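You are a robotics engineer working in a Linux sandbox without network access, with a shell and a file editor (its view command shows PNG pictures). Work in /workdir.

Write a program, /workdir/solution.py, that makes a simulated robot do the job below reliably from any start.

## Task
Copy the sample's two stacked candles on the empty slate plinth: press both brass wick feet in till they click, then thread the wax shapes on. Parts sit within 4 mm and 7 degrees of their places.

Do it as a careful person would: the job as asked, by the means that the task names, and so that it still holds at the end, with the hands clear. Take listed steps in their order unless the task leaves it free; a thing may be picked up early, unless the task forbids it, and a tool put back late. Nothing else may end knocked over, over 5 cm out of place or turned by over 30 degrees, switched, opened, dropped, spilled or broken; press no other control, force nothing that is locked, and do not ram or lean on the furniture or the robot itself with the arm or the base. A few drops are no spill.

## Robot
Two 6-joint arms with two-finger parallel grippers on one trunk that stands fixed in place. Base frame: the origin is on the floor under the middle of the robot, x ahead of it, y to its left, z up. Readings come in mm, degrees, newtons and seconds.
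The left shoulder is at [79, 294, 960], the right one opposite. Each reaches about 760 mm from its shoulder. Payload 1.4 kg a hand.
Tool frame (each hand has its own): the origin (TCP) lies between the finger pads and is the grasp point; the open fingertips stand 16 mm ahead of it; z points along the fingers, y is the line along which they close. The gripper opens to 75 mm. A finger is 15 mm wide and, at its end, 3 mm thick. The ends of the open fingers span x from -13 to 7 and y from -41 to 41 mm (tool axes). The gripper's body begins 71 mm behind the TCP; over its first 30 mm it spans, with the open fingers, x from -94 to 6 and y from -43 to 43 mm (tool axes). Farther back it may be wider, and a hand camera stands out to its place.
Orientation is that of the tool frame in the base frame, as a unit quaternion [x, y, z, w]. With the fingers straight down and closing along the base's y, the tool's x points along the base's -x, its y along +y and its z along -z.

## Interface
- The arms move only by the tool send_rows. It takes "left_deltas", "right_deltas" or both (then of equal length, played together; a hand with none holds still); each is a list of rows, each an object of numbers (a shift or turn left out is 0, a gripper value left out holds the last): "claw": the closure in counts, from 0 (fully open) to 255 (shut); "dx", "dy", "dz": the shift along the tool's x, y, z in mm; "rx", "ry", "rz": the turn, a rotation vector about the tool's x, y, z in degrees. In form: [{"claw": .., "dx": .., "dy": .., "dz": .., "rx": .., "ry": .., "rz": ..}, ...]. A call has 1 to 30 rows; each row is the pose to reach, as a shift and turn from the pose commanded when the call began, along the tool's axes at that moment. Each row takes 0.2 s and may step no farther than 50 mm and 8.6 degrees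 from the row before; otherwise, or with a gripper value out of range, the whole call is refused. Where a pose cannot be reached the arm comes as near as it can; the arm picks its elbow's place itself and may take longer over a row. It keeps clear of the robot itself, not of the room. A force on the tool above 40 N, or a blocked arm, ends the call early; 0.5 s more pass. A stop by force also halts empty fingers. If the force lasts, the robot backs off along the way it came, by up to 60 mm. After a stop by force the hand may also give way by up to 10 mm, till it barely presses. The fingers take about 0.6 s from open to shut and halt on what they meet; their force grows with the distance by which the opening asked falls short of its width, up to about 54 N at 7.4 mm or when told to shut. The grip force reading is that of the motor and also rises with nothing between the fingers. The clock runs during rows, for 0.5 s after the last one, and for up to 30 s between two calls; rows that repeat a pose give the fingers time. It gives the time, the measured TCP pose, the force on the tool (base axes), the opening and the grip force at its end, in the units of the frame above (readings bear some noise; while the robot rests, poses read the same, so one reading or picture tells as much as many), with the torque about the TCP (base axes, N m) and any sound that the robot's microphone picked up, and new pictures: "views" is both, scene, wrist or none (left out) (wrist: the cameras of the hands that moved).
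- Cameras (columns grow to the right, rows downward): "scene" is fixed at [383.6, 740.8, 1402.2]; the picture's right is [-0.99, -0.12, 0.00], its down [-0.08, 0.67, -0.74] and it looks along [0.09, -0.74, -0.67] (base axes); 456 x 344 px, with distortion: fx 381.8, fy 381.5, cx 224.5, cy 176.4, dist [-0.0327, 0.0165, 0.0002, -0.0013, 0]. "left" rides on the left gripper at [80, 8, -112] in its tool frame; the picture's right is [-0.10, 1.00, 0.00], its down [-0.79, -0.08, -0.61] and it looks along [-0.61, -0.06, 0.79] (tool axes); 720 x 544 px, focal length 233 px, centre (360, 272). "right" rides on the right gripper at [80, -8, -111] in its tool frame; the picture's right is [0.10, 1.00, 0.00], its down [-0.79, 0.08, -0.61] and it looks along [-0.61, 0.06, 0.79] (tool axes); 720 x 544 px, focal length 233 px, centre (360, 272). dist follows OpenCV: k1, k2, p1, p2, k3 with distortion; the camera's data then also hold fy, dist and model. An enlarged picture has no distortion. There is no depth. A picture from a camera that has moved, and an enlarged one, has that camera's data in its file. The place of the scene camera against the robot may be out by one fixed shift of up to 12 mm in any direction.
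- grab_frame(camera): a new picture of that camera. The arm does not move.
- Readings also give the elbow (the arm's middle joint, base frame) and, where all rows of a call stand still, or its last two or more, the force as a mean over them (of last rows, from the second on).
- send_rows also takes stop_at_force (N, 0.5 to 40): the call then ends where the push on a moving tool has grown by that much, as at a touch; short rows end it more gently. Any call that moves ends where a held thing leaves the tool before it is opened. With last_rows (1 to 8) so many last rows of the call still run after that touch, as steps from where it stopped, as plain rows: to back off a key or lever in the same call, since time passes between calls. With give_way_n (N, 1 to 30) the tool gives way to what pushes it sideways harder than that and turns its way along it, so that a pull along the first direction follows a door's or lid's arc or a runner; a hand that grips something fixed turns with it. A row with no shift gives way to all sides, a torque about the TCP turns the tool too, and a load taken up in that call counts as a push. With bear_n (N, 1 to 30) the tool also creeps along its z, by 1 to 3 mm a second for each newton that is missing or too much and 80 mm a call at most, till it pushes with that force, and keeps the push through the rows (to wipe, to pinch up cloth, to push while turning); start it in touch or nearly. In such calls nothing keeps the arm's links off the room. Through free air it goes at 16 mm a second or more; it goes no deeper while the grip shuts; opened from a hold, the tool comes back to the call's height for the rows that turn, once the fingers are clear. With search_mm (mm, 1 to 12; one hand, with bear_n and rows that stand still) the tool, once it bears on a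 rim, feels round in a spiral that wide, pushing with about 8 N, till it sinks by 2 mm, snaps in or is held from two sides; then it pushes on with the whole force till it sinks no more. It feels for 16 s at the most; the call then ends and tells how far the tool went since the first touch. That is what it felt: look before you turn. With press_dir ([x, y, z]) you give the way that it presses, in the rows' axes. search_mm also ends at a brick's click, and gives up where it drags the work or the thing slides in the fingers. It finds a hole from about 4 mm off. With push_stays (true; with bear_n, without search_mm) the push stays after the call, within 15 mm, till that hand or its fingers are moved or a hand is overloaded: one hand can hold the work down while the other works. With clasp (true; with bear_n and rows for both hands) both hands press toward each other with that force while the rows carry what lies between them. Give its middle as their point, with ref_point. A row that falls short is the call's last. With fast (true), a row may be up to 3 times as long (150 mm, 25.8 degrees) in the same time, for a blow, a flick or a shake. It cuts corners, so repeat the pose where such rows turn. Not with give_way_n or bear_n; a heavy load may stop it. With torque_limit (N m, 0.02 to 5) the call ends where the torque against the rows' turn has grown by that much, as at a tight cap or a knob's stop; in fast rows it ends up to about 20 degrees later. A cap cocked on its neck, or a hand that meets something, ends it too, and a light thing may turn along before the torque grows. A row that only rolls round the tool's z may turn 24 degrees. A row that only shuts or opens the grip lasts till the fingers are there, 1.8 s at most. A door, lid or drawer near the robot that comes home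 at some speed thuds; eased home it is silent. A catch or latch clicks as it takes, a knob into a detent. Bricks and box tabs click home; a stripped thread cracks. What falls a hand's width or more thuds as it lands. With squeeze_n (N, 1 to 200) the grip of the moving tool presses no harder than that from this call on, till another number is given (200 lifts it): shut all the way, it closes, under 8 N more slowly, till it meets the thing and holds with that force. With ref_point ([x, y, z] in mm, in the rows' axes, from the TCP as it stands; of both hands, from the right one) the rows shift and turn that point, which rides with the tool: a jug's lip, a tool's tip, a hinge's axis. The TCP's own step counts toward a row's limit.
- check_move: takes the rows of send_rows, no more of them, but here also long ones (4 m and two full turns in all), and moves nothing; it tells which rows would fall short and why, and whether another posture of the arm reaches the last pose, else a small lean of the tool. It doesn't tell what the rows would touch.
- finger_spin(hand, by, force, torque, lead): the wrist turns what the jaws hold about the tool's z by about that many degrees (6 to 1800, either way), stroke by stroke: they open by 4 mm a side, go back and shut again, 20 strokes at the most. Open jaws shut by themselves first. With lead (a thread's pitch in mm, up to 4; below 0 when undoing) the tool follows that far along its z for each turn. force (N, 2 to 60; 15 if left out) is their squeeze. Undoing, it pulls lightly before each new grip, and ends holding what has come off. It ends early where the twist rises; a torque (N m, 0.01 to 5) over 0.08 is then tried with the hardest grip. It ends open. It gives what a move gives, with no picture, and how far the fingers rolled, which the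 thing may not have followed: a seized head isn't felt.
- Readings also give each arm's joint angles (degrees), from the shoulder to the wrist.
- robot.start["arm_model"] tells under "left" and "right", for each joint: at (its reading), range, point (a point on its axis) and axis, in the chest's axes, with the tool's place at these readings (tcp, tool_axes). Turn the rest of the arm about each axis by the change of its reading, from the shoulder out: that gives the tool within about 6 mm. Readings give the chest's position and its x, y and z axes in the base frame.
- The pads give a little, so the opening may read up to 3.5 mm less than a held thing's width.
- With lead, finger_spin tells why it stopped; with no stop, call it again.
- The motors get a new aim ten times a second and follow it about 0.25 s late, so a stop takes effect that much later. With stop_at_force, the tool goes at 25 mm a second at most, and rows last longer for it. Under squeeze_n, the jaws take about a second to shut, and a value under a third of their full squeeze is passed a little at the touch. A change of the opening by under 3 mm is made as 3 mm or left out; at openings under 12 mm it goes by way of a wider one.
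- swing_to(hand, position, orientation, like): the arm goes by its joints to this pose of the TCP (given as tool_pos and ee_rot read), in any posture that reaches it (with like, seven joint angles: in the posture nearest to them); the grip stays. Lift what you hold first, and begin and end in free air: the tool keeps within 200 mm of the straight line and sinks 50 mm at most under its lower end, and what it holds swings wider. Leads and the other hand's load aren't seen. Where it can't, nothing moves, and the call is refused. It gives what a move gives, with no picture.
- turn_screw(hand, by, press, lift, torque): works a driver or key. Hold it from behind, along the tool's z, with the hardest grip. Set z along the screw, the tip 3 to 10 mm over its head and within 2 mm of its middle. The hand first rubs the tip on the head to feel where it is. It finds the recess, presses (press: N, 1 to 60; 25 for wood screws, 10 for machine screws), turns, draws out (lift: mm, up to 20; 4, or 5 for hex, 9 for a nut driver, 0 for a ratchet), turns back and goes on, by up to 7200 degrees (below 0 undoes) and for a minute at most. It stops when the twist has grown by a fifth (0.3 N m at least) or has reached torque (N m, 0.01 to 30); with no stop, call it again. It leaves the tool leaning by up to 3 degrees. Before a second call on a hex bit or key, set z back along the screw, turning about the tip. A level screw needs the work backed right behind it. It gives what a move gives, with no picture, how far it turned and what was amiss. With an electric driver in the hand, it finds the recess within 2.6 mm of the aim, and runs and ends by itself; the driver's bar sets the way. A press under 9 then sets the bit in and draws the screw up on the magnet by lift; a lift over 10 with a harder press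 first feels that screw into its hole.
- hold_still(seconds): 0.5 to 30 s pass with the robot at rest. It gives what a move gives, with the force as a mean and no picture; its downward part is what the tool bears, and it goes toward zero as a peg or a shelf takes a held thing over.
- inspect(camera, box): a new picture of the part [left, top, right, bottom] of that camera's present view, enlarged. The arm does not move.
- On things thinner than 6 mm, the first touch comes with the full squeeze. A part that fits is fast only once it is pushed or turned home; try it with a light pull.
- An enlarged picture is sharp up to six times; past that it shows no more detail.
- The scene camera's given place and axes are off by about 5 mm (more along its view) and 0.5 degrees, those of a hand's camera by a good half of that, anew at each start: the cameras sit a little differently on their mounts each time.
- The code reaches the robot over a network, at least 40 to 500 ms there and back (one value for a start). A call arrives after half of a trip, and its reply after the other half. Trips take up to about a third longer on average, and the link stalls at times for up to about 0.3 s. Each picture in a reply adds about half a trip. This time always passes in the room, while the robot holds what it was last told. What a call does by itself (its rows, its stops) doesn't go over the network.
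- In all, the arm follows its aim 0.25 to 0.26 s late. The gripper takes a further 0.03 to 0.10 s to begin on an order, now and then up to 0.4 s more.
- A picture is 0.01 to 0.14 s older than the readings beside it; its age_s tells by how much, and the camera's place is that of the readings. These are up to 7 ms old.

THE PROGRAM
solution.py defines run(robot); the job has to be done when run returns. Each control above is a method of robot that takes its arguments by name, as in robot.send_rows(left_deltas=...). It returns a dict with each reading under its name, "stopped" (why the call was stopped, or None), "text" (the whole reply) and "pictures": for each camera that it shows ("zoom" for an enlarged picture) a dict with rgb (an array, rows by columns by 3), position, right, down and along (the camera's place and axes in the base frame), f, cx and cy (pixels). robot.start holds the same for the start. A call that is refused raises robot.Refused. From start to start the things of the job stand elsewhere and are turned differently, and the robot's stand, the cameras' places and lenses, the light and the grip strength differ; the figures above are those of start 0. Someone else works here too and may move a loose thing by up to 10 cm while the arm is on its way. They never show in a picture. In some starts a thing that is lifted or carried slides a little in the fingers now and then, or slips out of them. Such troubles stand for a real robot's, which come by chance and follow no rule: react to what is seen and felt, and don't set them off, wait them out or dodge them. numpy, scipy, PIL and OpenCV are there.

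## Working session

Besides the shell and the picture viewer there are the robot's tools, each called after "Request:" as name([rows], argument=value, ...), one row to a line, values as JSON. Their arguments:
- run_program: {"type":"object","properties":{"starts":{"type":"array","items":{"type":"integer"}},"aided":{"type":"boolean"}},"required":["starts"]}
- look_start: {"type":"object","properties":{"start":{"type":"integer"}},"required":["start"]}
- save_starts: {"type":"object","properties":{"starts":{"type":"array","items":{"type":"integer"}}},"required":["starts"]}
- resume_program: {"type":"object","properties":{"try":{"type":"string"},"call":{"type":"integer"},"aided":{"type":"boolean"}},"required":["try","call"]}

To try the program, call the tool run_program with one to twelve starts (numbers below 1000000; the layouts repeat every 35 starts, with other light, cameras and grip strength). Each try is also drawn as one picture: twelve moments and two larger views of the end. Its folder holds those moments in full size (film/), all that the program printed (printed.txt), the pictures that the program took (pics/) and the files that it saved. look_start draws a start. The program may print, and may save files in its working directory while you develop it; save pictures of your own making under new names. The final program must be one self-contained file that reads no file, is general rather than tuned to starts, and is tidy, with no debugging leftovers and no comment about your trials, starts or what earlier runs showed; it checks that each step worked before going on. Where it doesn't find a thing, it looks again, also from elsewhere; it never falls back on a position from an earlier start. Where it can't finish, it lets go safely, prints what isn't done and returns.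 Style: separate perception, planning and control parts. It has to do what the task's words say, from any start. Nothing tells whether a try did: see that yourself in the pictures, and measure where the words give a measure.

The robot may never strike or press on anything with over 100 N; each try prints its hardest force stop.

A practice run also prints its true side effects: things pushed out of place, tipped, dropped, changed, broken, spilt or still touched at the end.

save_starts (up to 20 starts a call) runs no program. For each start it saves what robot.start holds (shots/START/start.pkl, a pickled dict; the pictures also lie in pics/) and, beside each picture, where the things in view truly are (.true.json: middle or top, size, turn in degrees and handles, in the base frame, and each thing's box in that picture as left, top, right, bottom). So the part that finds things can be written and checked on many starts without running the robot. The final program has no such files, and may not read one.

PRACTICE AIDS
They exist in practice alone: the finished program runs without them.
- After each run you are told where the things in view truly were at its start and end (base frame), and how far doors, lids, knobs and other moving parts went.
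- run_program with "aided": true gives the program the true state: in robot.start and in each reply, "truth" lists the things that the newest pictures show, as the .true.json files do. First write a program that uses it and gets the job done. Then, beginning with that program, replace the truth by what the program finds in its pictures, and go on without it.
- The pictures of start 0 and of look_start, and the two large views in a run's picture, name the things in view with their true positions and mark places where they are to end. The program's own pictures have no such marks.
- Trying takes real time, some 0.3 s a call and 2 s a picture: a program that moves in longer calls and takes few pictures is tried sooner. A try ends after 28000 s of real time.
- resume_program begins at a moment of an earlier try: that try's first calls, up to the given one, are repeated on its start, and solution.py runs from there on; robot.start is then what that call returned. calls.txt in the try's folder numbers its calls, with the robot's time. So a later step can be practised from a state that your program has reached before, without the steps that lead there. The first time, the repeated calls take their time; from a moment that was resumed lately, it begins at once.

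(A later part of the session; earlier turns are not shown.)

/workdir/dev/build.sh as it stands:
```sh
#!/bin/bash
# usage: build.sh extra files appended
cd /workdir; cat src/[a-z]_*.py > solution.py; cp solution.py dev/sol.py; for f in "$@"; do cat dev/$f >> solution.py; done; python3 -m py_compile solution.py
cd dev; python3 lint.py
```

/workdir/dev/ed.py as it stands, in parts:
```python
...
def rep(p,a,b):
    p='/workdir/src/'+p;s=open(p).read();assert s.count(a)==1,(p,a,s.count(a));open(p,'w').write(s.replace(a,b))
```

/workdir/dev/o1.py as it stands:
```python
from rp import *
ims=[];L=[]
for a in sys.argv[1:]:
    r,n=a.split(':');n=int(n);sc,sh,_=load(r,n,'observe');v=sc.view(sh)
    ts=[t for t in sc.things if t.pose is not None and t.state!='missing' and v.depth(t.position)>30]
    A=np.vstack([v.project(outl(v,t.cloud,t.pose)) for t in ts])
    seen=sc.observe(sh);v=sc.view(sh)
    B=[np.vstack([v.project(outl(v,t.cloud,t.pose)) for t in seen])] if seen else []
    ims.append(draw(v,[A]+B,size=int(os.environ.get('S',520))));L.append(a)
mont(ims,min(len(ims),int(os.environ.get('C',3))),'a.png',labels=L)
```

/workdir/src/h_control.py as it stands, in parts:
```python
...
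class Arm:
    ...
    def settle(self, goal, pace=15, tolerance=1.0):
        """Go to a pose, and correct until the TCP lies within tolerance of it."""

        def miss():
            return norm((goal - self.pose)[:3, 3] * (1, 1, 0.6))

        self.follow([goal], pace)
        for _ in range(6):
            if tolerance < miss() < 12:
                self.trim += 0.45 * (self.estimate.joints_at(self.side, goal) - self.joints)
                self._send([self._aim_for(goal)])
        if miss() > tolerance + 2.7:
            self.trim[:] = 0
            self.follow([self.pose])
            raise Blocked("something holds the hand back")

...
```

Request:
run_program(starts=[54,58,59,60,61,62,63,64,65,66,67,68], aided=true)

```text
start 54: the program ran to its end; ended at 836 s after 436 calls; force stops 0; side effects: none; picture: runs/032_start54/film.png
truly, at the start (base frame, mm): empty slate plinth middle [276.0, -73.0, 750.0], turned 9.0 degrees; red wax disc middle [462.0, -146.0, 748.0], turned -8.0 degrees; cream wax rosette middle [282.0, 95.0, 749.0], turned -100.0 degrees; green wax saucer middle [330.0, -465.0, 751.0], turned -26.0 degrees; yellow wax disc middle [357.0, 131.0, 748.0], turned -180.0 degrees; pink wax rosette middle [209.0, -279.0, 749.0], turned -129.0 degrees; blue wax cone middle [458.0, -45.0, 753.0], turned 114.0 degrees; teal wax disc middle [537.0, 260.0, 748.0], turned 72.0 degrees; orange wax ball middle [355.0, -335.0, 755.0], turned 127.0 degrees; purple wax rosette middle [297.0, -255.0, 749.0], turned -91.0 degrees; cream wax saucer middle [342.0, 219.0, 751.0], turned -170.0 degrees; red wax ball middle [310.0, -182.0, 755.0], turned -51.0 degrees; footed wick middle [261.0, 255.0, 811.0], turned -144.0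 degrees; footed wick middle [481.0, -275.0, 811.0], turned -77.0 degrees; sample sign middle [578.0, -228.0, 766.0], turned -88.0 degrees; finished sample middle [655.0, 34.0, 818.0], turned -92.0 degrees
truly, at the end (base frame, mm): empty slate plinth middle [276.0, -74.0, 750.0], turned 9.0 degrees; red wax disc middle [225.0, -82.0, 777.0], turned 166.0 degrees; cream wax rosette middle [225.0, -83.0, 794.0], turned -100.0 degrees; green wax saucer middle [225.0, -81.0, 814.0], turned 74.0 degrees; yellow wax disc middle [224.0, -81.0, 833.0], turned -169.0 degrees; pink wax rosette middle [225.0, -82.0, 850.0], turned -19.0 degrees; blue wax cone middle [224.0, -82.0, 872.0], turned 94.0 degrees; teal wax disc middle [327.0, -65.0, 777.0], turned 41.0 degrees; orange wax ball middle [326.0, -65.0, 800.0], turned -113.0 degrees; purple wax rosette middle [326.0, -65.0, 824.0], turned 69.0 degrees; cream wax saucer middle [326.0, -65.0, 844.0], turned 50.0 degrees; red wax ball middle [326.0, -65.0, 870.0], turned -21.0 degrees; footed wick middle [327.0, -65.0, 826.0], turned -114.0 degrees; footed wick middle [224.0, -82.0, 826.0], turned 178.0 degrees
Trying again: the red disc is not where it was.
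RESULT OK calls 436 t 835.9 cpu 24

start 58: the program ran to its end; ended at 712 s after 430 calls; force stops 0; side effects: none; picture: runs/032_start58/film.png
truly, at the start (base frame, mm): empty slate plinth middle [473.0, 176.0, 750.0], turned -177.0 degrees; red wax disc middle [540.0, -64.0, 748.0], turned -41.0 degrees; cream wax rosette middle [287.0, 267.0, 749.0], turned -127.0 degrees; green wax saucer middle [349.0, -174.0, 751.0], turned -59.0 degrees; yellow wax disc middle [313.0, 520.0, 748.0], turned -140.0 degrees; pink wax rosette middle [425.0, -29.0, 749.0], turned -76.0 degrees; blue wax cone middle [571.0, 452.0, 753.0], turned -107.0 degrees; teal wax disc middle [670.0, 536.0, 748.0], turned 111.0 degrees; orange wax ball middle [406.0, 305.0, 755.0], turned -151.0 degrees; purple wax rosette middle [530.0, 26.0, 749.0], turned -75.0 degrees; cream wax saucer middle [296.0, 185.0, 751.0], turned 87.0 degrees; red wax ball middle [395.0, -103.0, 755.0], turned 4.0 degrees; footed wick middle [430.0, 396.0, 811.0], turned 37.0 degrees; footed wick middle [323.0, 115.0, 811.0], turned -18.0 degrees; sample sign middle [624.0, 11.0, 766.0], turned -92.0 degrees; finished sample middle [741.0, 289.0, 818.0], turned -68.0 degrees
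truly, at the end (base frame, mm): empty slate plinth middle [473.0, 176.0, 750.0], turned -177.0 degrees; red wax disc middle [525.0, 179.0, 777.0], turned -80.0 degrees; cream wax rosette middle [525.0, 177.0, 794.0], turned -78.0 degrees; green wax saucer middle [525.0, 179.0, 814.0], turned 56.0 degrees; yellow wax disc middle [524.0, 178.0, 833.0], turned 160.0 degrees; pink wax rosette middle [524.0, 179.0, 850.0], turned -5.0 degrees; blue wax cone middle [524.0, 178.0, 872.0], turned -147.0 degrees; teal wax disc middle [421.0, 174.0, 777.0], turned 142.0 degrees; orange wax ball middle [421.0, 173.0, 800.0], turned 109.0 degrees; purple wax rosette middle [421.0, 173.0, 824.0], turned 5.0 degrees; cream wax saucer middle [421.0, 174.0, 844.0], turned 106.0 degrees; red wax ball middle [420.0, 174.0, 870.0], turned -26.0 degrees; footed wick middle [525.0, 178.0, 826.0], turned 7.0 degrees; footed wick middle [421.0, 174.0, 826.0], turned -37.0 degrees
RESULT OK calls 430 t 711.5 cpu 20

start 59: the program ran to its end; ended at 826 s after 454 calls; force stops 0; side effects: none; picture: runs/032_start59/film.png
truly, at the start (base frame, mm): empty slate plinth middle [448.0, 43.0, 750.0], turned -85.0 degrees; red wax disc middle [645.0, -76.0, 748.0], turned 64.0 degrees; cream wax rosette middle [520.0, 278.0, 749.0], turned -120.0 degrees; green wax saucer middle [439.0, -373.0, 751.0], turned 61.0 degrees; yellow wax disc middle [660.0, 446.0, 748.0], turned -85.0 degrees; pink wax rosette middle [338.0, -32.0, 749.0], turned -114.0 degrees; blue wax cone middle [520.0, 206.0, 753.0], turned 155.0 degrees; teal wax disc middle [296.0, 206.0, 748.0], turned -133.0 degrees; orange wax ball middle [564.0, -62.0, 755.0], turned -100.0 degrees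; purple wax rosette middle [460.0, -144.0, 749.0], turned -108.0 degrees; cream wax saucer middle [562.0, 114.0, 751.0], turned 51.0 degrees; red wax ball middle [510.0, -237.0, 755.0], turned -111.0 degrees; footed wick middle [493.0, 377.0, 811.0], turned -178.0 degrees; footed wick middle [546.0, -146.0, 811.0], turned -45.0 degrees
truly, at the end (base frame, mm): empty slate plinth middle [448.0, 43.0, 750.0], turned -85.0 degrees; red wax disc middle [443.0, 95.0, 777.0], turned 73.0 degrees; cream wax rosette middle [443.0, 96.0, 794.0], turned -130.0 degrees; green wax saucer middle [443.0, 94.0, 814.0], turned 113.0 degrees; yellow wax disc middle [443.0, 95.0, 833.0], turned -176.0 degrees; pink wax rosette middle [444.0, 95.0, 850.0], turned -144.0 degrees; blue wax cone middle [443.0, 96.0, 872.0], turned 135.0 degrees; teal wax disc middle [452.0, -9.0, 777.0], turned 76.0 degrees; orange wax ball middle [452.0, -9.0, 800.0], turned -81.0 degrees; purple wax rosette middle [452.0, -8.0, 824.0], turned -88.0 degrees; cream wax saucer middle [453.0, -8.0, 844.0], turned 41.0 degrees; red wax ball middle [452.0, -8.0, 870.0], turned -79.0 degrees; footed wick middle [444.0, 95.0, 826.0], turned 149.0 degrees; footed wick middle [453.0, -8.0, 826.0], turned -25.0 degrees
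Trying again: the cream rosette is not where it was.
RESULT OK calls 454 t 825.8 cpu 25

start 60: the program ran to its end; ended at 814 s after 417 calls; force stops 0; side effects: none; picture: runs/032_start60/film.png
truly, at the start (base frame, mm): empty slate plinth middle [309.0, -12.0, 750.0], turned -140.0 degrees; red wax disc middle [467.0, -146.0, 748.0], turned 91.0 degrees; cream wax rosette middle [379.0, 148.0, 749.0], turned -75.0 degrees; green wax saucer middle [548.0, -87.0, 751.0], turned -85.0 degrees; yellow wax disc middle [253.0, 310.0, 748.0], turned 72.0 degrees; pink wax rosette middle [305.0, -186.0, 749.0], turned -105.0 degrees; blue wax cone middle [454.0, -58.0, 753.0], turned 19.0 degrees; teal wax disc middle [522.0, 202.0, 748.0], turned 124.0 degrees; orange wax ball middle [436.0, -331.0, 755.0], turned -33.0 degrees; purple wax rosette middle [387.0, -198.0, 749.0], turned -118.0 degrees; cream wax saucer middle [549.0, -3.0, 751.0], turned -96.0 degrees; red wax ball middle [309.0, -273.0, 755.0], turned 76.0 degrees; footed wick middle [355.0, 229.0, 811.0], turned -92.0 degrees; footed wick middle [258.0, -376.0, 811.0], turned -39.0 degrees; sample sign middle [682.0, -178.0, 766.0], turned -128.0 degrees; finished sample middle [703.0, 26.0, 818.0], turned -114.0 degrees
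truly, at the end (base frame, mm): empty slate plinth middle [309.0, -13.0, 750.0], turned -140.0 degrees; red wax disc middle [349.0, 20.0, 777.0], turned 81.0 degrees; cream wax rosette middle [349.0, 21.0, 794.0], turned -15.0 degrees; green wax saucer middle [348.0, 21.0, 814.0], turned -55.0 degrees; yellow wax disc middle [349.0, 22.0, 833.0], turned 102.0 degrees; pink wax rosette middle [348.0, 21.0, 850.0], turned -153.0 degrees; blue wax cone middle [348.0, 21.0, 872.0], turned 38.0 degrees; teal wax disc middle [269.0, -47.0, 777.0], turned -156.0 degrees; orange wax ball middle [269.0, -46.0, 800.0], turned -63.0 degrees; purple wax rosette middle [269.0, -46.0, 824.0], turned 172.0 degrees; cream wax saucer middle [269.0, -45.0, 844.0], turned -66.0 degrees; red wax ball middle [270.0, -47.0, 870.0], turned 166.0 degrees; footed wick middle [349.0, 21.0, 826.0], turned -44.0 degrees
RESULT OK calls 417 t 813.6 cpu 24

start 61: the program ran to its end; ended at 829 s after 448 calls; force stops 0; side effects: none; picture: runs/032_start61/film.png
truly, at the start (base frame, mm): empty slate plinth middle [444.0, -168.0, 750.0], turned -2.0 degrees; red wax disc middle [582.0, -310.0, 748.0], turned -168.0 degrees; cream wax rosette middle [344.0, 36.0, 749.0], turned -85.0 degrees; green wax saucer middle [563.0, -526.0, 751.0], turned -143.0 degrees; yellow wax disc middle [557.0, 179.0, 748.0], turned -155.0 degrees; pink wax rosette middle [344.0, -290.0, 749.0], turned -96.0 degrees; blue wax cone middle [413.0, -45.0, 753.0], turned 64.0 degrees; teal wax disc middle [611.0, -3.0, 748.0], turned 28.0 degrees; orange wax ball middle [447.0, -436.0, 755.0], turned -55.0 degrees; purple wax rosette middle [474.0, -283.0, 749.0], turned -62.0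 degrees; cream wax saucer middle [428.0, 266.0, 751.0], turned 96.0 degrees; red wax ball middle [520.0, -403.0, 755.0], turned -154.0 degrees; footed wick middle [374.0, 171.0, 811.0], turned 83.0 degrees; footed wick middle [598.0, -228.0, 811.0], turned -116.0 degrees; sample sign middle [687.0, -353.0, 766.0], turned -88.0 degrees
truly, at the end (base frame, mm): empty slate plinth middle [444.0, -168.0, 750.0], turned -2.0 degrees; red wax disc middle [391.0, -167.0, 777.0], turned -168.0 degrees; cream wax rosette middle [391.0, -167.0, 794.0], turned 58.0 degrees; green wax saucer middle [391.0, -168.0, 814.0], turned -134.0 degrees; yellow wax disc middle [392.0, -166.0, 833.0], turned 166.0 degrees; pink wax rosette middle [391.0, -167.0, 850.0], turned -26.0 degrees; blue wax cone middle [391.0, -167.0, 872.0], turned 25.0 degrees; teal wax disc middle [495.0, -170.0, 777.0], turned 128.0 degrees; orange wax ball middle [495.0, -169.0, 800.0], turned -66.0 degrees; purple wax rosette middle [495.0, -170.0, 824.0], turned -43.0 degrees; cream wax saucer middle [495.0, -170.0, 844.0], turned 116.0 degrees; red wax ball middle [496.0, -170.0, 870.0], turned -122.0 degrees; footed wick middle [392.0, -167.0, 826.0], turned 123.0 degrees; footed wick middle [496.0, -170.0, 826.0], turned -147.0 degrees
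Trying again: the blue cone is not where it was.
RESULT OK calls 448 t 828.6 cpu 26

start 62: the program ran to its end; ended at 955 s after 476 calls; force stops 0; side effects: none; picture: runs/032_start62/film.png
truly, at the start (base frame, mm): empty slate plinth middle [371.0, 34.0, 750.0], turned -177.0 degrees; red wax disc middle [577.0, -161.0, 748.0], turned -103.0 degrees; cream wax rosette middle [345.0, 198.0, 749.0], turned -63.0 degrees; green wax saucer middle [440.0, -423.0, 751.0], turned 98.0 degrees; yellow wax disc middle [435.0, 189.0, 748.0], turned 132.0 degrees; pink wax rosette middle [344.0, -82.0, 749.0], turned -69.0 degrees; blue wax cone middle [282.0, 299.0, 753.0], turned -96.0 degrees; teal wax disc middle [471.0, 294.0, 748.0], turned 80.0 degrees; orange wax ball middle [489.0, -277.0, 755.0], turned 57.0 degrees; purple wax rosette middle [416.0, -95.0, 749.0], turned -93.0 degrees; cream wax saucer middle [560.0, 0.0, 751.0], turned 71.0 degrees; red wax ball middle [292.0, -166.0, 755.0], turned 82.0 degrees; footed wick middle [494.0, -74.0, 811.0], turned 10.0 degrees; footed wick middle [404.0, -177.0, 811.0], turned -169.0 degrees; finished sample middle [676.0, 217.0, 818.0], turned -74.0 degrees
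truly, at the end (base frame, mm): empty slate plinth middle [371.0, 34.0, 750.0], turned -177.0 degrees; red wax disc middle [423.0, 36.0, 777.0], turned 58.0 degrees; cream wax rosette middle [423.0, 37.0, 794.0], turned -94.0 degrees; green wax saucer middle [423.0, 36.0, 814.0], turned -152.0 degrees; yellow wax disc middle [423.0, 36.0, 833.0], turned 112.0 degrees; pink wax rosette middle [424.0, 36.0, 850.0], turned -69.0 degrees; blue wax cone middle [423.0, 37.0, 872.0], turned -44.0 degrees; teal wax disc middle [319.0, 30.0, 777.0], turned -102.0 degrees; orange wax ball middle [319.0, 30.0, 800.0], turned 135.0 degrees; purple wax rosette middle [319.0, 30.0, 824.0], turned -83.0 degrees; cream wax saucer middle [319.0, 30.0, 844.0], turned 134.0 degrees; red wax ball middle [319.0, 31.0, 870.0], turned 152.0 degrees; footed wick middle [423.0, 37.0, 826.0], turned 9.0 degrees; footed wick middle [319.0, 30.0, 826.0], turned -150.0 degrees
Trying again: stopped in row 6 (right hand): the held thing left the tool; the commanded pose is now the measured one.
RESULT OK calls 476 t 954.8 cpu 27

start 63: the program ran to its end; ended at 1020 s after 490 calls; force stops 0; side effects: none; picture: runs/032_start63/film.png
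truly, at the start (base frame, mm): empty slate plinth middle [480.0, 160.0, 750.0], turned -178.0 degrees; red wax disc middle [491.0, -304.0, 748.0], turned -97.0 degrees; cream wax rosette middle [402.0, 294.0, 749.0], turned -75.0 degrees; green wax saucer middle [381.0, 39.0, 751.0], turned 66.0 degrees; yellow wax disc middle [645.0, 186.0, 748.0], turned -4.0 degrees; pink wax rosette middle [320.0, -105.0, 749.0], turned -70.0 degrees; blue wax cone middle [569.0, 365.0, 753.0], turned 110.0 degrees; teal wax disc middle [397.0, 425.0, 748.0], turned -97.0 degrees; orange wax ball middle [584.0, -50.0, 755.0], turned 103.0 degrees; purple wax rosette middle [418.0, -134.0, 749.0], turned -74.0 degrees; cream wax saucer middle [475.0, -23.0, 751.0], turned 38.0 degrees; red wax ball middle [489.0, -115.0, 755.0], turned -32.0 degrees; footed wick middle [298.0, 113.0, 811.0], turned -148.0 degrees; footed wick middle [370.0, -214.0, 811.0], turned 75.0 degrees
truly, at the end (base frame, mm): empty slate plinth middle [480.0, 160.0, 750.0], turned -178.0 degrees; red wax disc middle [532.0, 162.0, 777.0], turned -27.0 degrees; cream wax rosette middle [533.0, 163.0, 794.0], turned 25.0 degrees; green wax saucer middle [532.0, 163.0, 814.0], turned -94.0 degrees; yellow wax disc middle [532.0, 163.0, 833.0], turned -4.0 degrees; pink wax rosette middle [533.0, 163.0, 850.0], turned -29.0 degrees; blue wax cone middle [532.0, 163.0, 872.0], turned 89.0 degrees; teal wax disc middle [428.0, 158.0, 777.0], turned -175.0 degrees; orange wax ball middle [428.0, 158.0, 800.0], turned 144.0 degrees; purple wax rosette middle [429.0, 159.0, 824.0], turned -57.0 degrees; cream wax saucer middle [428.0, 159.0, 844.0], turned 56.0 degrees; red wax ball middle [428.0, 158.0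, 870.0], turned -14.0 degrees; footed wick middle [532.0, 163.0, 826.0], turned 51.0 degrees; footed wick middle [428.0, 158.0, 826.0], turned 56.0 degrees
Trying again: stopped in row 5 (left hand): the held thing left the tool; the commanded pose is now the measured one.
RESULT OK calls 490 t 1019.5 cpu 23

start 64: the program ran to its end; ended at 708 s after 438 calls; force stops 0; side effects: none; picture: runs/032_start64/film.png
truly, at the start (base frame, mm): empty slate plinth middle [431.0, -92.0, 750.0], turned 85.0 degrees; red wax disc middle [377.0, -535.0, 748.0], turned 63.0 degrees; cream wax rosette middle [346.0, 117.0, 749.0], turned -68.0 degrees; green wax saucer middle [560.0, -231.0, 751.0], turned 116.0 degrees; yellow wax disc middle [362.0, 255.0, 748.0], turned 59.0 degrees; pink wax rosette middle [367.0, -246.0, 749.0], turned -70.0 degrees; blue wax cone middle [639.0, 130.0, 753.0], turned 90.0 degrees; teal wax disc middle [323.0, 0.0, 748.0], turned -32.0 degrees; orange wax ball middle [589.0, -404.0, 755.0], turned 70.0 degrees; purple wax rosette middle [475.0, -256.0, 749.0], turned -76.0 degrees; cream wax saucer middle [564.0, -44.0, 751.0], turned 30.0 degrees; red wax ball middle [390.0, -320.0, 755.0], turned -143.0 degrees; footed wick middle [480.0, 178.0, 811.0], turned -34.0 degrees; footed wick middle [548.0, 65.0, 811.0], turned -61.0 degrees
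truly, at the end (base frame, mm): empty slate plinth middle [431.0, -92.0, 750.0], turned 85.0 degrees; red wax disc middle [427.0, -143.0, 777.0], turned 64.0 degrees; cream wax rosette middle [427.0, -144.0, 794.0], turned -88.0 degrees; green wax saucer middle [426.0, -144.0, 814.0], turned 136.0 degrees; yellow wax disc middle [426.0, -144.0, 833.0], turned 70.0 degrees; pink wax rosette middle [426.0, -144.0, 850.0], turned 31.0 degrees; blue wax cone middle [426.0, -143.0, 872.0], turned 40.0 degrees; teal wax disc middle [435.0, -39.0, 777.0], turned 68.0 degrees; orange wax ball middle [435.0, -39.0, 800.0], turned -38.0 degrees; purple wax rosette middle [435.0, -40.0, 824.0], turned -26.0 degrees; cream wax saucer middle [435.0, -40.0, 844.0], turned 9.0 degrees; red wax ball middle [436.0, -39.0, 870.0], turned -103.0 degrees; footed wick middle [436.0, -40.0, 826.0], turned -64.0 degrees; footed wick middle [427.0, -143.0, 826.0], turned -90.0 degrees
Trying again: the yellow disc is not where it was.
RESULT OK calls 438 t 707.5 cpu 22

start 65: the program ran to its end; ended at 1020 s after 549 calls; force stops 1, the hardest at 40 N; side effects: none; picture: runs/032_start65/film.png
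truly, at the start (base frame, mm): empty slate plinth middle [296.0, 209.0, 750.0], turned -179.0 degrees; red wax disc middle [260.0, -232.0, 748.0], turned 169.0 degrees; cream wax rosette middle [272.0, 322.0, 749.0], turned -104.0 degrees; green wax saucer middle [458.0, -305.0, 751.0], turned -133.0 degrees; yellow wax disc middle [205.0, 449.0, 748.0], turned 84.0 degrees; pink wax rosette middle [252.0, 9.0, 749.0], turned -107.0 degrees; blue wax cone middle [383.0, 310.0, 753.0], turned -73.0 degrees; teal wax disc middle [508.0, 65.0, 748.0], turned -164.0 degrees; orange wax ball middle [546.0, -172.0, 755.0], turned 82.0 degrees; purple wax rosette middle [379.0, -81.0, 749.0], turned -113.0 degrees; cream wax saucer middle [309.0, 412.0, 751.0], turned 17.0 degrees; red wax ball middle [269.0, -143.0, 755.0], turned 100.0 degrees; footed wick middle [376.0, 94.0, 811.0], turned 25.0 degrees; footed wick middle [538.0, -41.0, 811.0], turned -106.0 degrees; finished sample middle [660.0, 263.0, 818.0], turned -106.0 degrees; sample sign middle [671.0, -82.0, 766.0], turned -128.0 degrees
truly, at the end (base frame, mm): empty slate plinth middle [296.0, 209.0, 750.0], turned -179.0 degrees; red wax disc middle [348.0, 210.0, 777.0], turned -176.0 degrees; cream wax rosette middle [348.0, 211.0, 794.0], turned -131.0 degrees; green wax saucer middle [348.0, 210.0, 814.0], turned -54.0 degrees; yellow wax disc middle [348.0, 211.0, 833.0], turned 161.0 degrees; pink wax rosette middle [348.0, 210.0, 850.0], turned -65.0 degrees; blue wax cone middle [349.0, 210.0, 872.0], turned -93.0 degrees; teal wax disc middle [243.0, 208.0, 777.0], turned -109.0 degrees; orange wax ball middle [244.0, 208.0, 800.0], turned 172.0 degrees; purple wax rosette middle [244.0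, 208.0, 824.0], turned -75.0 degrees; cream wax saucer middle [245.0, 209.0, 844.0], turned -79.0 degrees; red wax ball middle [243.0, 208.0, 870.0], turned 59.0 degrees; footed wick middle [348.0, 210.0, 826.0], turned 50.0 degrees; footed wick middle [244.0, 208.0, 826.0], turned 64.0 degrees
Trying again: stopped in row 5 (left hand): the held thing left the tool; the commanded pose is now the measured one.
Trying again: stopped in row 1 (left hand): the force on the tool passed its limit at 40 N (the readings are from after the stop); the commanded pose is now the measured one.
Trying again: the cream rosette is not where it was.
Trying again: stopped in row 6 (right hand): the held thing left the tool; the commanded pose is now the measured one.
Trying again: stopped in row 12 (left hand): the held thing left the tool; the commanded pose is now the measured one.
RESULT OK calls 549 t 1019.6 cpu 28

start 66: the program ran to its end; ended at 920 s after 513 calls; force stops 0; side effects: none; picture: runs/032_start66/film.png
truly, at the start (base frame, mm): empty slate plinth middle [590.0, 28.0, 750.0], turned -22.0 degrees; red wax disc middle [609.0, -420.0, 748.0], turned -48.0 degrees; cream wax rosette middle [383.0, 120.0, 749.0], turned -97.0 degrees; green wax saucer middle [500.0, -445.0, 751.0], turned 147.0 degrees; yellow wax disc middle [392.0, 250.0, 748.0], turned 165.0 degrees; pink wax rosette middle [414.0, -247.0, 749.0], turned -101.0 degrees; blue wax cone middle [380.0, -8.0, 753.0], turned 77.0 degrees; teal wax disc middle [636.0, 339.0, 748.0], turned -6.0 degrees; orange wax ball middle [486.0, -128.0, 755.0], turned -7.0 degrees; purple wax rosette middle [522.0, -196.0, 749.0], turned -85.0 degrees; cream wax saucer middle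 [518.0, 260.0, 751.0], turned 177.0 degrees; red wax ball middle [416.0, -149.0, 755.0], turned -100.0 degrees; footed wick middle [673.0, 190.0, 811.0], turned -169.0 degrees; footed wick middle [662.0, -130.0, 811.0], turned -99.0 degrees
truly, at the end (base frame, mm): empty slate plinth middle [590.0, 29.0, 750.0], turned -22.0 degrees; red wax disc middle [541.0, 48.0, 777.0], turned 12.0 degrees; cream wax rosette middle [541.0, 48.0, 794.0], turned -178.0 degrees; green wax saucer middle [541.0, 48.0, 814.0], turned -144.0 degrees; yellow wax disc middle [541.0, 48.0, 833.0], turned -116.0 degrees; pink wax rosette middle [541.0, 48.0, 850.0], turned -152.0 degrees; blue wax cone middle [541.0, 48.0, 872.0], turned -12.0 degrees; teal wax disc middle [639.0, 8.0, 777.0], turned -47.0 degrees; orange wax ball middle [638.0, 9.0, 800.0], turned -78.0 degrees; purple wax rosette middle [638.0, 8.0, 824.0], turned -36.0 degrees; cream wax saucer middle [639.0, 10.0, 844.0], turned 146.0 degrees; red wax ball middle [637.0, 9.0, 870.0], turned -140.0 degrees; footed wick middle [542.0, 48.0, 826.0], turned 171.0 degrees; footed wick middle [638.0, 9.0, 826.0], turned -89.0 degrees
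Trying again: a pose was out of reach.
RESULT OK calls 513 t 920.0 cpu 29

start 67: the program ran to its end; ended at 774 s after 460 calls; force stops 0; side effects: none; picture: runs/032_start67/film.png
truly, at the start (base frame, mm): empty slate plinth middle [429.0, 38.0, 750.0], turned -93.0 degrees; red wax disc middle [324.0, 34.0, 748.0], turned 78.0 degrees; cream wax rosette middle [379.0, 212.0, 749.0], turned -90.0 degrees; green wax saucer middle [532.0, 36.0, 751.0], turned -166.0 degrees; yellow wax disc middle [438.0, 334.0, 748.0], turned 155.0 degrees; pink wax rosette middle [293.0, -105.0, 749.0], turned -55.0 degrees; blue wax cone middle [572.0, 163.0, 753.0], turned 9.0 degrees; teal wax disc middle [494.0, 461.0, 748.0], turned -80.0 degrees; orange wax ball middle [327.0, -197.0, 755.0], turned -99.0 degrees; purple wax rosette middle [494.0, -141.0, 749.0], turned -79.0 degrees; cream wax saucer middle [493.0, 231.0, 751.0], turned -65.0 degrees; red wax ball middle [406.0, -214.0, 755.0], turned 31.0 degrees; footed wick middle [307.0, 169.0, 811.0], turned -157.0 degrees; footed wick middle [539.0, -42.0, 811.0], turned -79.0 degrees
truly, at the end (base frame, mm): empty slate plinth middle [429.0, 38.0, 750.0], turned -93.0 degrees; red wax disc middle [431.0, 91.0, 777.0], turned -125.0 degrees; cream wax rosette middle [431.0, 91.0, 794.0], turned -20.0 degrees; green wax saucer middle [431.0, 91.0, 814.0], turned -166.0 degrees; yellow wax disc middle [431.0, 91.0, 833.0], turned 134.0 degrees; pink wax rosette middle [432.0, 91.0, 850.0], turned 25.0 degrees; blue wax cone middle [430.0, 90.0, 872.0], turned 49.0 degrees; teal wax disc middle [426.0, -13.0, 777.0], turned -157.0 degrees; purple wax rosette middle [426.0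, -14.0, 824.0], turned -60.0 degrees; cream wax saucer middle [426.0, -14.0, 844.0], turned -95.0 degrees; red wax ball middle [427.0, -13.0, 870.0], turned 57.0 degrees; footed wick middle [431.0, 90.0, 826.0], turned -156.0 degrees; footed wick middle [426.0, -13.0, 826.0], turned -70.0 degrees
Trying again: stopped in row 12 (left hand): the held thing left the tool; the commanded pose is now the measured one.
RESULT OK calls 460 t 774.0 cpu 23

start 68: the program ran to its end; ended at 956 s after 451 calls; force stops 0; side effects: none; picture: runs/032_start68/film.png
truly, at the start (base frame, mm): empty slate plinth middle [371.0, 63.0, 750.0], turned -28.0 degrees; red wax disc middle [278.0, -178.0, 748.0], turned 4.0 degrees; cream wax rosette middle [242.0, 207.0, 749.0], turned -130.0 degrees; green wax saucer middle [329.0, -263.0, 751.0], turned 96.0 degrees; yellow wax disc middle [428.0, 326.0, 748.0], turned -47.0 degrees; pink wax rosette middle [294.0, -91.0, 749.0], turned -73.0 degrees; blue wax cone middle [373.0, 230.0, 753.0], turned 124.0 degrees; teal wax disc middle [545.0, 187.0, 748.0], turned -97.0 degrees; orange wax ball middle [540.0, -59.0, 755.0], turned -58.0 degrees; purple wax rosette middle [375.0, -92.0, 749.0], turned -79.0 degrees; cream wax saucer middle [534.0, 76.0, 751.0], turned -87.0 degrees; red wax ball middle [297.0, -357.0, 755.0], turned 120.0 degrees; footed wick middle [295.0, 417.0, 811.0], turned 134.0 degrees; footed wick middle [448.0, -90.0, 811.0], turned 153.0 degrees; finished sample middle [666.0, 113.0, 818.0], turned -88.0 degrees
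truly, at the end (base frame, mm): empty slate plinth middle [371.0, 63.0, 750.0], turned -28.0 degrees; red wax disc middle [325.0, 88.0, 777.0], turned 85.0 degrees; cream wax rosette middle [326.0, 88.0, 794.0], turned 100.0 degrees; green wax saucer middle [325.0, 88.0, 814.0], turned -114.0 degrees; yellow wax disc middle [326.0, 87.0, 833.0], turned -165.0 degrees; pink wax rosette middle [326.0, 88.0, 850.0], turned -103.0 degrees; blue wax cone middle [326.0, 88.0, 872.0], turned 94.0 degrees; teal wax disc middle [417.0, 38.0, 777.0], turned -145.0 degrees; orange wax ball middle [417.0, 38.0, 800.0], turned -58.0 degrees; purple wax rosette middle [416.0, 38.0, 824.0], turned -59.0 degrees; cream wax saucer middle [416.0, 38.0, 844.0], turned -97.0 degrees; red wax ball middle [417.0, 38.0, 870.0], turned 64.0 degrees; footed wick middle [326.0, 88.0, 826.0], turned -57.0 degrees; footed wick middle [417.0, 38.0, 826.0], turned 157.0 degrees
RESULT OK calls 451 t 954.9 cpu 23
```

```bash
cd /workdir && grep -B22 -A22 "HEARD.*force on the tool" runs/032_start65/log.txt | cut -c1-200; echo; grep -B14 -A22 "TEXT" runs/032_start66/log.txt | cut -c1-220; for f in runs/032_*/log.txt; do echo "$f: pops $(grep -c 'HEARD.*pop' $f) setbacks $(grep -c SETBACK $f) over $(grep -c '  over' $f) via $(grep -c 'via \[' $f) gripNone $(grep -c 'now None' $f) exF $(grep -c 'examine.*False' $f)"; done
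```

```text
 149  334.8   plan [500.6  64.8] left h-130 ease 0.88 lean -26.0 tcp [ 2.6 18.2] y 0.0 roll 0.0 via None 0.3s
 152  347.6   look #152 left f233 n=5 P 0.1s
 154  351.8   settle 1 [0.5 1.1 3. ]
 156  353.0   look #156 left f822 n=1 0.0s
 157  354.7   settle 1 [0.7 1.2 1.4]
 159  357.0   settle 2 [0.  0.8 0.4]
 161  360.1   close 53.5
 162  361.9   stance h-80 low 0 ease 0.58
 165  370.0   grip #165 w 53.5 was lean -25.8 tcp [ 2.7 19.1] y 0.0 roll 0.0 now lean -26.3 tcp [ 2.5 19.5] y -0.1 roll -0.3
 166  370.0   look #166 left f822 n=2 P 0.1s
 169  373.5   grip #169 w 53.5 was lean -26.3 tcp [ 2.6 19.5] y 0.0 roll 0.0 now lean -26.2 tcp [ 2.5 19.5] y -0.1 roll -0.3
 170  373.5   look #170 left f953 n=1 P 0.1s
 174  378.8   settle 4 [ 0.1 -0.4 -0.8]
 175  380.9   over [ 0.1 -0.4 -0.2]
 176  386.7   let go [ 1.  -2.5 -0.2]
 179  390.8   look #179 left f828 n=1 P 0.1s teal disc:missing>mounted@[248.2 206.1]
 179  390.8 ==  cream rosette
 179  390.8   plan [277.2 320.1] left h70 ease 0.85 lean -16.0 tcp [ 1.7 18.1] y 0.0 roll 0.0 via None 0.4s
 182  400.4   look #182 left f233 n=5 P 0.1s
 184  404.5   settle 1 [0.4 0.2 1.1]
 186  405.7   look #186 left f851 n=1 0.0s
 192  412.3   settle 6 [ 0.8 -0.6  2.9]
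 199  419.6    HEARD None stopped in row 1 (left hand): the force on the tool passed its limit at 40 N (the readings are from after the stop); the commanded pose is now the measured one
 199  419.6 SETBACK stopped in row 1 (left hand): the force on the tool passed its limit at 40 N (the readings are from after the stop); the commanded pose is now the measured one
 199  419.6   plan [278.  319.8] left h70 ease 0.85 lean -16.0 tcp [ 1.7 18.1] y 0.0 roll 0.0 via None 0.4s
 201  422.4   look #201 left f233 n=4 P 0.1s cream rosette:standing>missing@[278.  319.8]
 201  422.4 SETBACK the cream rosette is not where it was
 202  422.4   look #202 left f233 n=4 P 0.1s
 203  422.4   examine #203 cream rosette at [323.9 314. ] True standing (array([322.6, 312.9, 740. ]), 0) true [([317.0, 317.0, 749.0], 0)]
 203  422.4   plan [322.6 312.9] left h-70 ease 0.34 lean 45.0 tcp [-4.2 17.1] y 0.0 roll 0.0 via None 0.4s
 206  434.4   look #206 left f233 n=8 P 0.1s
 209  440.7   settle 2 [ 0.3  1.8 -4.4]
 211  441.8   look #211 left f797 n=3 P 0.1s
 214  445.6   settle 3 [-0.5  1.  -2.6]
 217  449.3   settle 3 [-0.2  0.  -0.7]
 219  452.6   close 46.3
 220  454.4   stance h-100 low 7 ease 0.82
 222  457.7   grip #222 w 46.3 was lean 45.1 tcp [-4.3 16.4] y 0.0 roll 0.0 now lean 45.3 tcp [-3.  16.7] y -0.1 roll -0.1
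 223  457.7   look #223 left f539 n=3 P 0.1s
 226  461.9   grip #226 w 46.3 was lean 45.3 tcp [-3.6 16.7] y 0.0 roll 0.0 now lean 45.4 tcp [-3.  16.7] y -0.1 roll -0.3
 227  461.9   look #227 left f486 n=3 P 0.1s
 233  469.1   settle 6 [ 0.  -0.3 -1. ]
 234  471.2   over [1.  0.5 3.2]
 235  476.2   let go [2.2 2.8 9.9]
 238  480.1   look #238 left f624 n=3 P 0.1s cream rosette:missing>mounted@[353.7 205.3]

 382  704.8   look #382 left f381 n=0 0.1s
 386  709.3   settle 4 [ 0.3  0.3 -0.6]
 387  711.3    HEARD pop None
 387  711.3   over [0.9 0.  6.9]
 388  715.1    HEARD snap None
 388  715.1   over [-1.6  1.6 -6.2]
 389  718.2   let go [-2.6  2.2  3.5]
 392  721.4   look #392 left f515 n=1 0.1s cream saucer:missing>mounted@[640.3   9.7]
 394  724.4   look #394 left f524 n=1 0.1s
 402  735.4   settle 7 [-0.9 -0.2  0.5]
 404  737.4   close 1.7
 405  741.4    HEARD pop None
 406  743.9    HEARD snap stopped in row 10 (left hand): the arm was blocked; the commanded pose is now the measured one
 406  743.9 SETBACK stopped in row 10 (left hand): the arm was blocked; the commanded pose is now the measured one
 408  748.0    TEXT left hand out of reach, approached as far as the arm can: row 9 (row 9: the arm can't take that pose from this posture; short by 8.0 mm and 1.0 degrees)
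 409  748.9 SETBACK a pose was out of reach
 411  750.5   look #411 left f671 n=1 P 0.1s
 416  758.8   settle 4 [-0.4  0.2 -0. ]
 417  760.1    HEARD pop None
 418  760.9   close 1.7
 419  764.5    HEARD snap None
 420  766.2 ==  pink rosette
 420  766.2   plan [ 415.2 -246.8] right h90 ease 0.86 lean 45.0 tcp [-4.2 17.1] y 0.0 roll 0.0 via None 0.3s
 425  785.0   look #425 right f233 n=5 P 0.1s
 427  789.4   settle 1 [ 2.3 -0.6  1.9]
 429  790.5   look #429 right f780 n=2 0.1s
 430  792.0   settle 1 [ 1.4 -0.7  1.4]
 432  794.2   settle 2 [ 0.9 -0.7  0.4]
 434  797.3   close 45.6
 435  799.0   stance h40 low 0 ease 0.99
 437  805.0   grip #437 w 45.6 was lean 44.9 tcp [-4.4 17.3] y 0.0 roll 0.0 now lean 45.1 tcp [-3.3 16.8] y -0.0 roll -0.0
 438  805.0   look #438 right f666 n=1 P 0.1s
 441  809.8   grip #441 w 45.6 was lean 45.1 tcp [-3.8 16.8] y 0.0 roll 0.0 now lean 45.1 tcp [-3.3 16.8] y -0.0 roll -0.1
 442  809.8   look #442 right f544 n=2 P 0.1s
 445  813.5   settle 3 [-0.4  0.2 -1. ]
 446  815.5   over [-0.3  0.1  1.7]
 447  818.5   let go [-1.6 -0.8  1. ]
runs/032_start54/log.txt: pops 0 setbacks 1 over 15 via 0 gripNone 0 exF 0
runs/032_start58/log.txt: pops 0 setbacks 0 over 13 via 0 gripNone 0 exF 0
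runs/032_start59/log.txt: pops 0 setbacks 1 over 14 via 0 gripNone 0 exF 1
runs/032_start60/log.txt: pops 0 setbacks 0 over 13 via 0 gripNone 0 exF 0
runs/032_start61/log.txt: pops 0 setbacks 1 over 14 via 0 gripNone 0 exF 1
runs/032_start62/log.txt: pops 0 setbacks 1 over 18 via 0 gripNone 0 exF 1
runs/032_start63/log.txt: pops 0 setbacks 1 over 17 via 0 gripNone 0 exF 0
runs/032_start64/log.txt: pops 0 setbacks 1 over 13 via 0 gripNone 0 exF 0
runs/032_start65/log.txt: pops 0 setbacks 5 over 14 via 0 gripNone 0 exF 0
runs/032_start66/log.txt: pops 3 setbacks 2 over 15 via 1 gripNone 0 exF 2
runs/032_start67/log.txt: pops 0 setbacks 1 over 13 via 0 gripNone 0 exF 0
runs/032_start68/log.txt: pops 0 setbacks 0 over 14 via 0 gripNone 0 exF 0
```

```bash
cd /workdir && sed -n 183,201p runs/032_start65/calls.txt | cut -c1-260; echo; grep -A22 "==  cream saucer" runs/032_start66/log.txt | cut -c1-200; S=520 C=2 python3 dev/o1.py 32.65:182 32.65:186 32.65:201 32.66:382
```

```text
183 402.4 s send_rows
184 404.5 s send_rows
185 405.7 s send_rows
186 405.9 s inspect
187 407.4 s send_rows
188 408.4 s send_rows
189 409.4 s send_rows
190 410.4 s send_rows
191 411.3 s send_rows
192 412.3 s send_rows
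193 413.6 s send_rows
194 414.6 s send_rows
195 415.6 s send_rows
196 416.6 s send_rows
197 417.5 s send_rows
198 418.5 s send_rows
199 419.6 s send_rows
200 422.4 s send_rows
201 422.7 s inspect

 362  673.1 ==  cream saucer
 362  673.1   plan [520.1 261.9] left h-10 ease 0.99 lean 50.0 tcp [-4.6 16.6] y 0.0 roll 0.0 via None 0.1s
 365  681.0   look #365 left f233 n=3 P 0.1s
 367  686.2   settle 1 [1.8 1.  2.6]
 369  687.2   look #369 left f823 n=1 0.1s
 371  689.6   settle 2 [ 0.3 -0.4  0.7]
 372  690.8   settle 1 [-0.2 -0.2 -0.3]
 374  693.7   close 49.1
 375  695.3   stance h-40 low 0 ease 0.15
 377  699.4   grip #377 w 49.1 was lean 50.1 tcp [-4.9 15.8] y 0.0 roll 0.0 now lean 52.0 tcp [-3.5 16.1] y 0.2 roll -0.5
 378  699.4   look #378 left f489 n=2 P 0.1s
 381  704.8   grip #381 w 49.0 was lean 52.0 tcp [-4.2 16.1] y 0.0 roll 0.0 now lean 52.4 tcp [-3.5 16.1] y 0.2 roll -0.5
 382  704.8   look #382 left f381 n=0 0.1s
 386  709.3   settle 4 [ 0.3  0.3 -0.6]
 387  711.3    HEARD pop None
 387  711.3   over [0.9 0.  6.9]
 388  715.1    HEARD snap None
 388  715.1   over [-1.6  1.6 -6.2]
 389  718.2   let go [-2.6  2.2  3.5]
 392  721.4   look #392 left f515 n=1 0.1s cream saucer:missing>mounted@[640.3   9.7]
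 394  724.4   look #394 left f524 n=1 0.1s
 402  735.4   settle 7 [-0.9 -0.2  0.5]
 404  737.4   close 1.7
```

View /workdir/a.png

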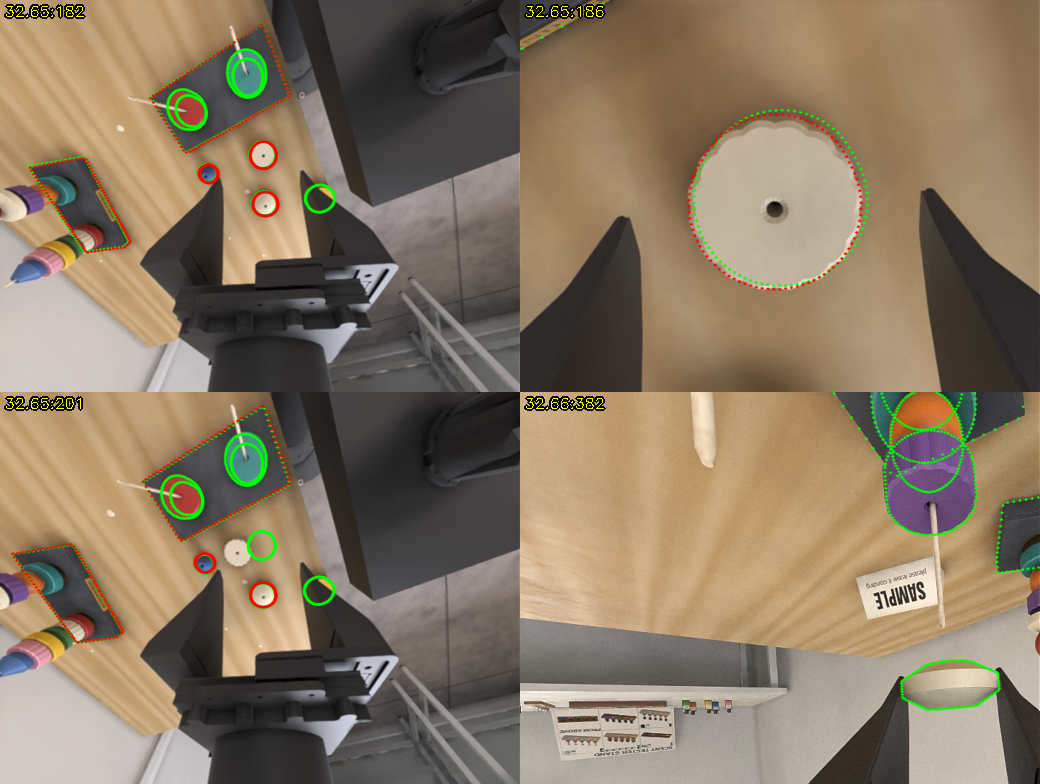

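```bash
cd /workdir && grep -h "HEARD" runs/0[23]*/log.txt | sed 's/.*HEARD //; s/stopped.*//; s/None$//' | sort | uniq -c; for f in $(grep -l "HEARD pop" runs/0[23]*/log.txt); do echo "== $f $(tail -1 $f | cut -c1-100)"; grep -E "HEARD (pop|snap)" $f | awk '{printf "%s:%s ", $1,$4} END{print ""}'; done
```

```text
     12 None 
     16 pop 
    129 snap 
     38 thud 
      1 thud, thud 
      1 thud, thud, thud 
== runs/021_start27/log.txt  548 1155.1 RESULT BAD green saucer [  17.1 -459.7  -63. ] tilt 0; yellow disc [ 15.1 156.3 -85. ] t
67:snap 101:snap 392:pop 417:snap 457:pop 
== runs/024_start35/log.txt  465  815.8 RESULT OK calls 465 t 815.8 cpu 22
66:snap 102:snap 223:pop 237:snap 
== runs/024_start38/log.txt  718 1180.5 RESULT BAD footed wick [ 0.2 -0.5  1. ] tilt 0 calls 718 t 1180.5 cpu 32
63:snap 125:snap 538:pop 553:pop 554:snap 567:pop 568:snap 585:pop 586:snap 604:pop 605:snap 638:pop 639:snap 656:pop 657:snap 692:pop 693:snap 712:pop 713:snap 
== runs/031_start57/log.txt  418 1004.2 RESULT BAD green saucer [ -55.6 -397.9  -63. ] tilt 0; yellow disc [-140.6  -62.9  -85. 
65:snap 100:snap 396:pop 414:snap 
== runs/032_start66/log.txt  513  920.0 RESULT OK calls 513 t 920.0 cpu 29
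68:snap 107:snap 387:pop 388:snap 405:pop 406:snap 417:pop 419:snap 
```

```bash
cd /workdir && grep -il "pop" runs/*/printed.txt runs/*/*.txt | sort -u; grep -h -i "pop" runs/0[01]*/printed.txt runs/02[5-9]*/printed.txt runs/030*/printed.txt | cut -c1-200 | head -30; grep -n "popped" src/*.py dev/src_021/*.py
```

```text
runs/011_start0/printed.txt
runs/014_start0/printed.txt
runs/016_start4/log.txt
runs/016_start5/log.txt
runs/021_start27/log.txt
runs/024_start35/log.txt
runs/024_start38/log.txt
runs/027_start38/log.txt
runs/028_start35/log.txt
runs/029_start35/log.txt
runs/031_start57/log.txt
runs/032_start66/log.txt
   TEXT 210.2 heard: pop
   TEXT 182.2 heard: pop
   TEXT 343.1 heard: pop
src/h_control.py:42:        self.latched, self.popped = 0, False
src/h_control.py:47:        self.popped |= "pop" in sounds
src/j_job.py:237:            if self.ear.latched >= len(wicks) and not self.ear.popped:
src/j_job.py:246:            self.ear.popped = False
dev/src_021/h_control.py:42:        self.latched, self.popped = 0, False
dev/src_021/h_control.py:47:        self.popped |= "pop" in sounds
dev/src_021/j_job.py:231:            if self.ear.latched >= len(wicks) and not self.ear.popped:
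dev/src_021/j_job.py:240:            self.ear.popped = False
```

```bash
cd /workdir && for f in runs/011_start0/printed.txt runs/014_start0/printed.txt runs/016_start4/log.txt runs/016_start5/log.txt runs/027_start38/log.txt runs/028_start35/log.txt runs/029_start35/log.txt; do echo "== $f"; grep -i -E "pop|snap|RESULT" $f | cut -c1-110 | sed 's/  */ /g' | tr '\n' '|' | cut -c1-900; echo; done; grep -h -i "hear" runs/032_start66/calls.txt | head
```

```text
== runs/011_start0/printed.txt
 TEXT 79.0 heard: snap|16 pos [-4.54 3.72 -4.77 0.82 0.95 0.18] F [-3.65 1.69 16.51] w 1.8 {'stopped': None, 't': 79.0, 'heard':| TEXT 210.2 heard: pop|

== runs/014_start0/printed.txt
 TEXT 162.4 heard: snap|press pos [ 0.27 -0.69 -0. -0.51 -0.4 -0.34] F [-0.7 -0.2 -1.5] w 1.8 {'stopped': None, 't': 162.4, 'heard'| TEXT 182.2 heard: pop| TEXT 196.2 heard: snap|press pos [ 0.02 -0.14 -0.88 0.23 0.47 -0.02] F [-0.2 0.5 0.8] w 1.8 {'stopped': None, 't': 196.2, 'heard'| TEXT 343.1 heard: pop|

== runs/016_start4/log.txt
 66 179.5 HEARD snap None| 97 240.1 HEARD snap None| 379 783.4 HEARD pop None| 380 785.0 HEARD snap None| 398 805.4 HEARD pop None| 399 808.0 HEARD snap None| 483 1001.2 RESULT OK calls 483 t 1001.2 cpu 26|

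== runs/016_start5/log.txt
 69 177.2 HEARD snap None| 105 245.7 HEARD snap None| 358 690.2 HEARD pop None| 444 852.6 RESULT BAD footed wick [ 0.5 -0.2 1. ] tilt 0 calls 444 t 852.6 cpu 28|

== runs/027_start38/log.txt
(0, 0) true (array([-0.2, 1. ]), 0) [-0.9 -0.2 -8.8] pop False|(1, 0) true (array([0.8, 1.2]), 0) [ -1.7 0.1 -11.4] pop False|(-1.5, 0) true (array([-1.2, 0.8]), 0) [ 0.9 0.6 -8.8] pop False|(-2.5, 0) true (array([-2.3, 1.6]), 0) [ 1.4 0.4 -7.1] pop False|(-3.5, 0) true (array([-2.3, 1.6]), 0) [ 1.4 0.2 -6.8] [ 1.7 0.3 -11.9] pop False|(-1, 1.5) true (array([-0.3, 2. ]), 0) [ 0.2 -0.9 -7.5] pop False|(-1, -1.5) true (array([0., 0.]), 0) [ 0.8 -0.2 -5.6] [ -0.5 -0.4 -14.1] pop False|(-1, 2.5) true (array([-0.5, 3. ]), 0) [ 1.4 -1.6 -4.9] [ -0.5 -1.6 -13.7] pop False|(-1, -2.5) true (array([-0.8, -1.2]), 0) [ 0.7 -0.4 -4.5] [ -0.7 0.1 -11.7] pop False|(2, 0) true (array([2.8, 1.5]), 0) [-0.2 1.2 -3.5] [ -2.3 0.7 -13.3] pop False|(-4.5, 0) true (array([-3.1, 0.5]), 1) [ 2.5 -0. -5.6] [ 2.5 0.2 -11.6] pop False|(-1, 3.3) true (array([-0.7, 3.9]), 0) [ 3.7 -0.4 -1.3] [ 5.7 -0.4 -1.3] [ 4.8 -0

== runs/028_start35/log.txt
(2, 0, 3) [3. 0.5 2.4] (array([-1.4, -0.2]), 5, 5) pop True|

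== runs/029_start35/log.txt
(0, 2, 6) [-1. -1.2 1.1] (array([0., 0.]), 4, 0) pop False| up [ -0.8 -0.4 120.4] pop False|(1.5, 1, 3) [-0.8 -0.3 1.2] (array([0., 0.]), 3, 0) pop False| up [ -0.3 0.5 119.5] pop False|(2, 0, 3) [-0.4 -0.8 2.1] (array([0., 0.]), 4, 0) pop False| up [ 0.3 0.2 120. ] pop False|(0, 4, 6) [-1.4 -0.4 1.1] (array([-0.8, 0.6]), 3, 0) pop False| up [ 0.1 0.2 120.5] pop False|(0, 6, 6) [-1.7 -0.6 2.2] (array([-0.8, 0.6]), 2, 0) pop False| up [ 0.4 0.2 121.2] pop False|(0, 0, 3) [-0.7 -0.9 1.8] (array([0., 0.]), 3, 0) pop False| up [ 0.3 0.2 120.1] pop False|(0, 0, 6) [-0.5 -1.1 1.7] (array([0., 0.]), 3, 0) pop False| up [ 0.6 0. 119.8] pop False|(2, -2, 3) [14.1 -0.6 12.2] (array([-0.8, 0.6]), 1, 0) pop False| up [ 0.8 -0.2 119.4] pop True|
```

```bash
cd /workdir/dev && python3 - <<'EOF'
from ed import *
rep('h_control.py','''        self.latched, self.popped = 0, False
''','''        self.latched = 0
''')
rep('h_control.py','''        self.popped |= "pop" in sounds
''','')
rep('j_job.py',''' and not self.ear.popped:''',':')
rep('j_job.py','''            self.ear.popped = False
''','')
rep('h_control.py','''        for _ in range(6):
            if tolerance < miss() < 12:
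''','''        allowance = 18  # to correct more would be to press on something
        for _ in range(6):
            if tolerance < miss() < allowance:
                allowance -= miss()
''')
EOF
./build.sh w.py; cd ..; grep -h "  settle" runs/032_*/log.txt | awk '{print $4}' | sort | uniq -c
```

```text
    291 1
    170 2
     77 3
     39 4
     22 5
     17 6
     40 7
```

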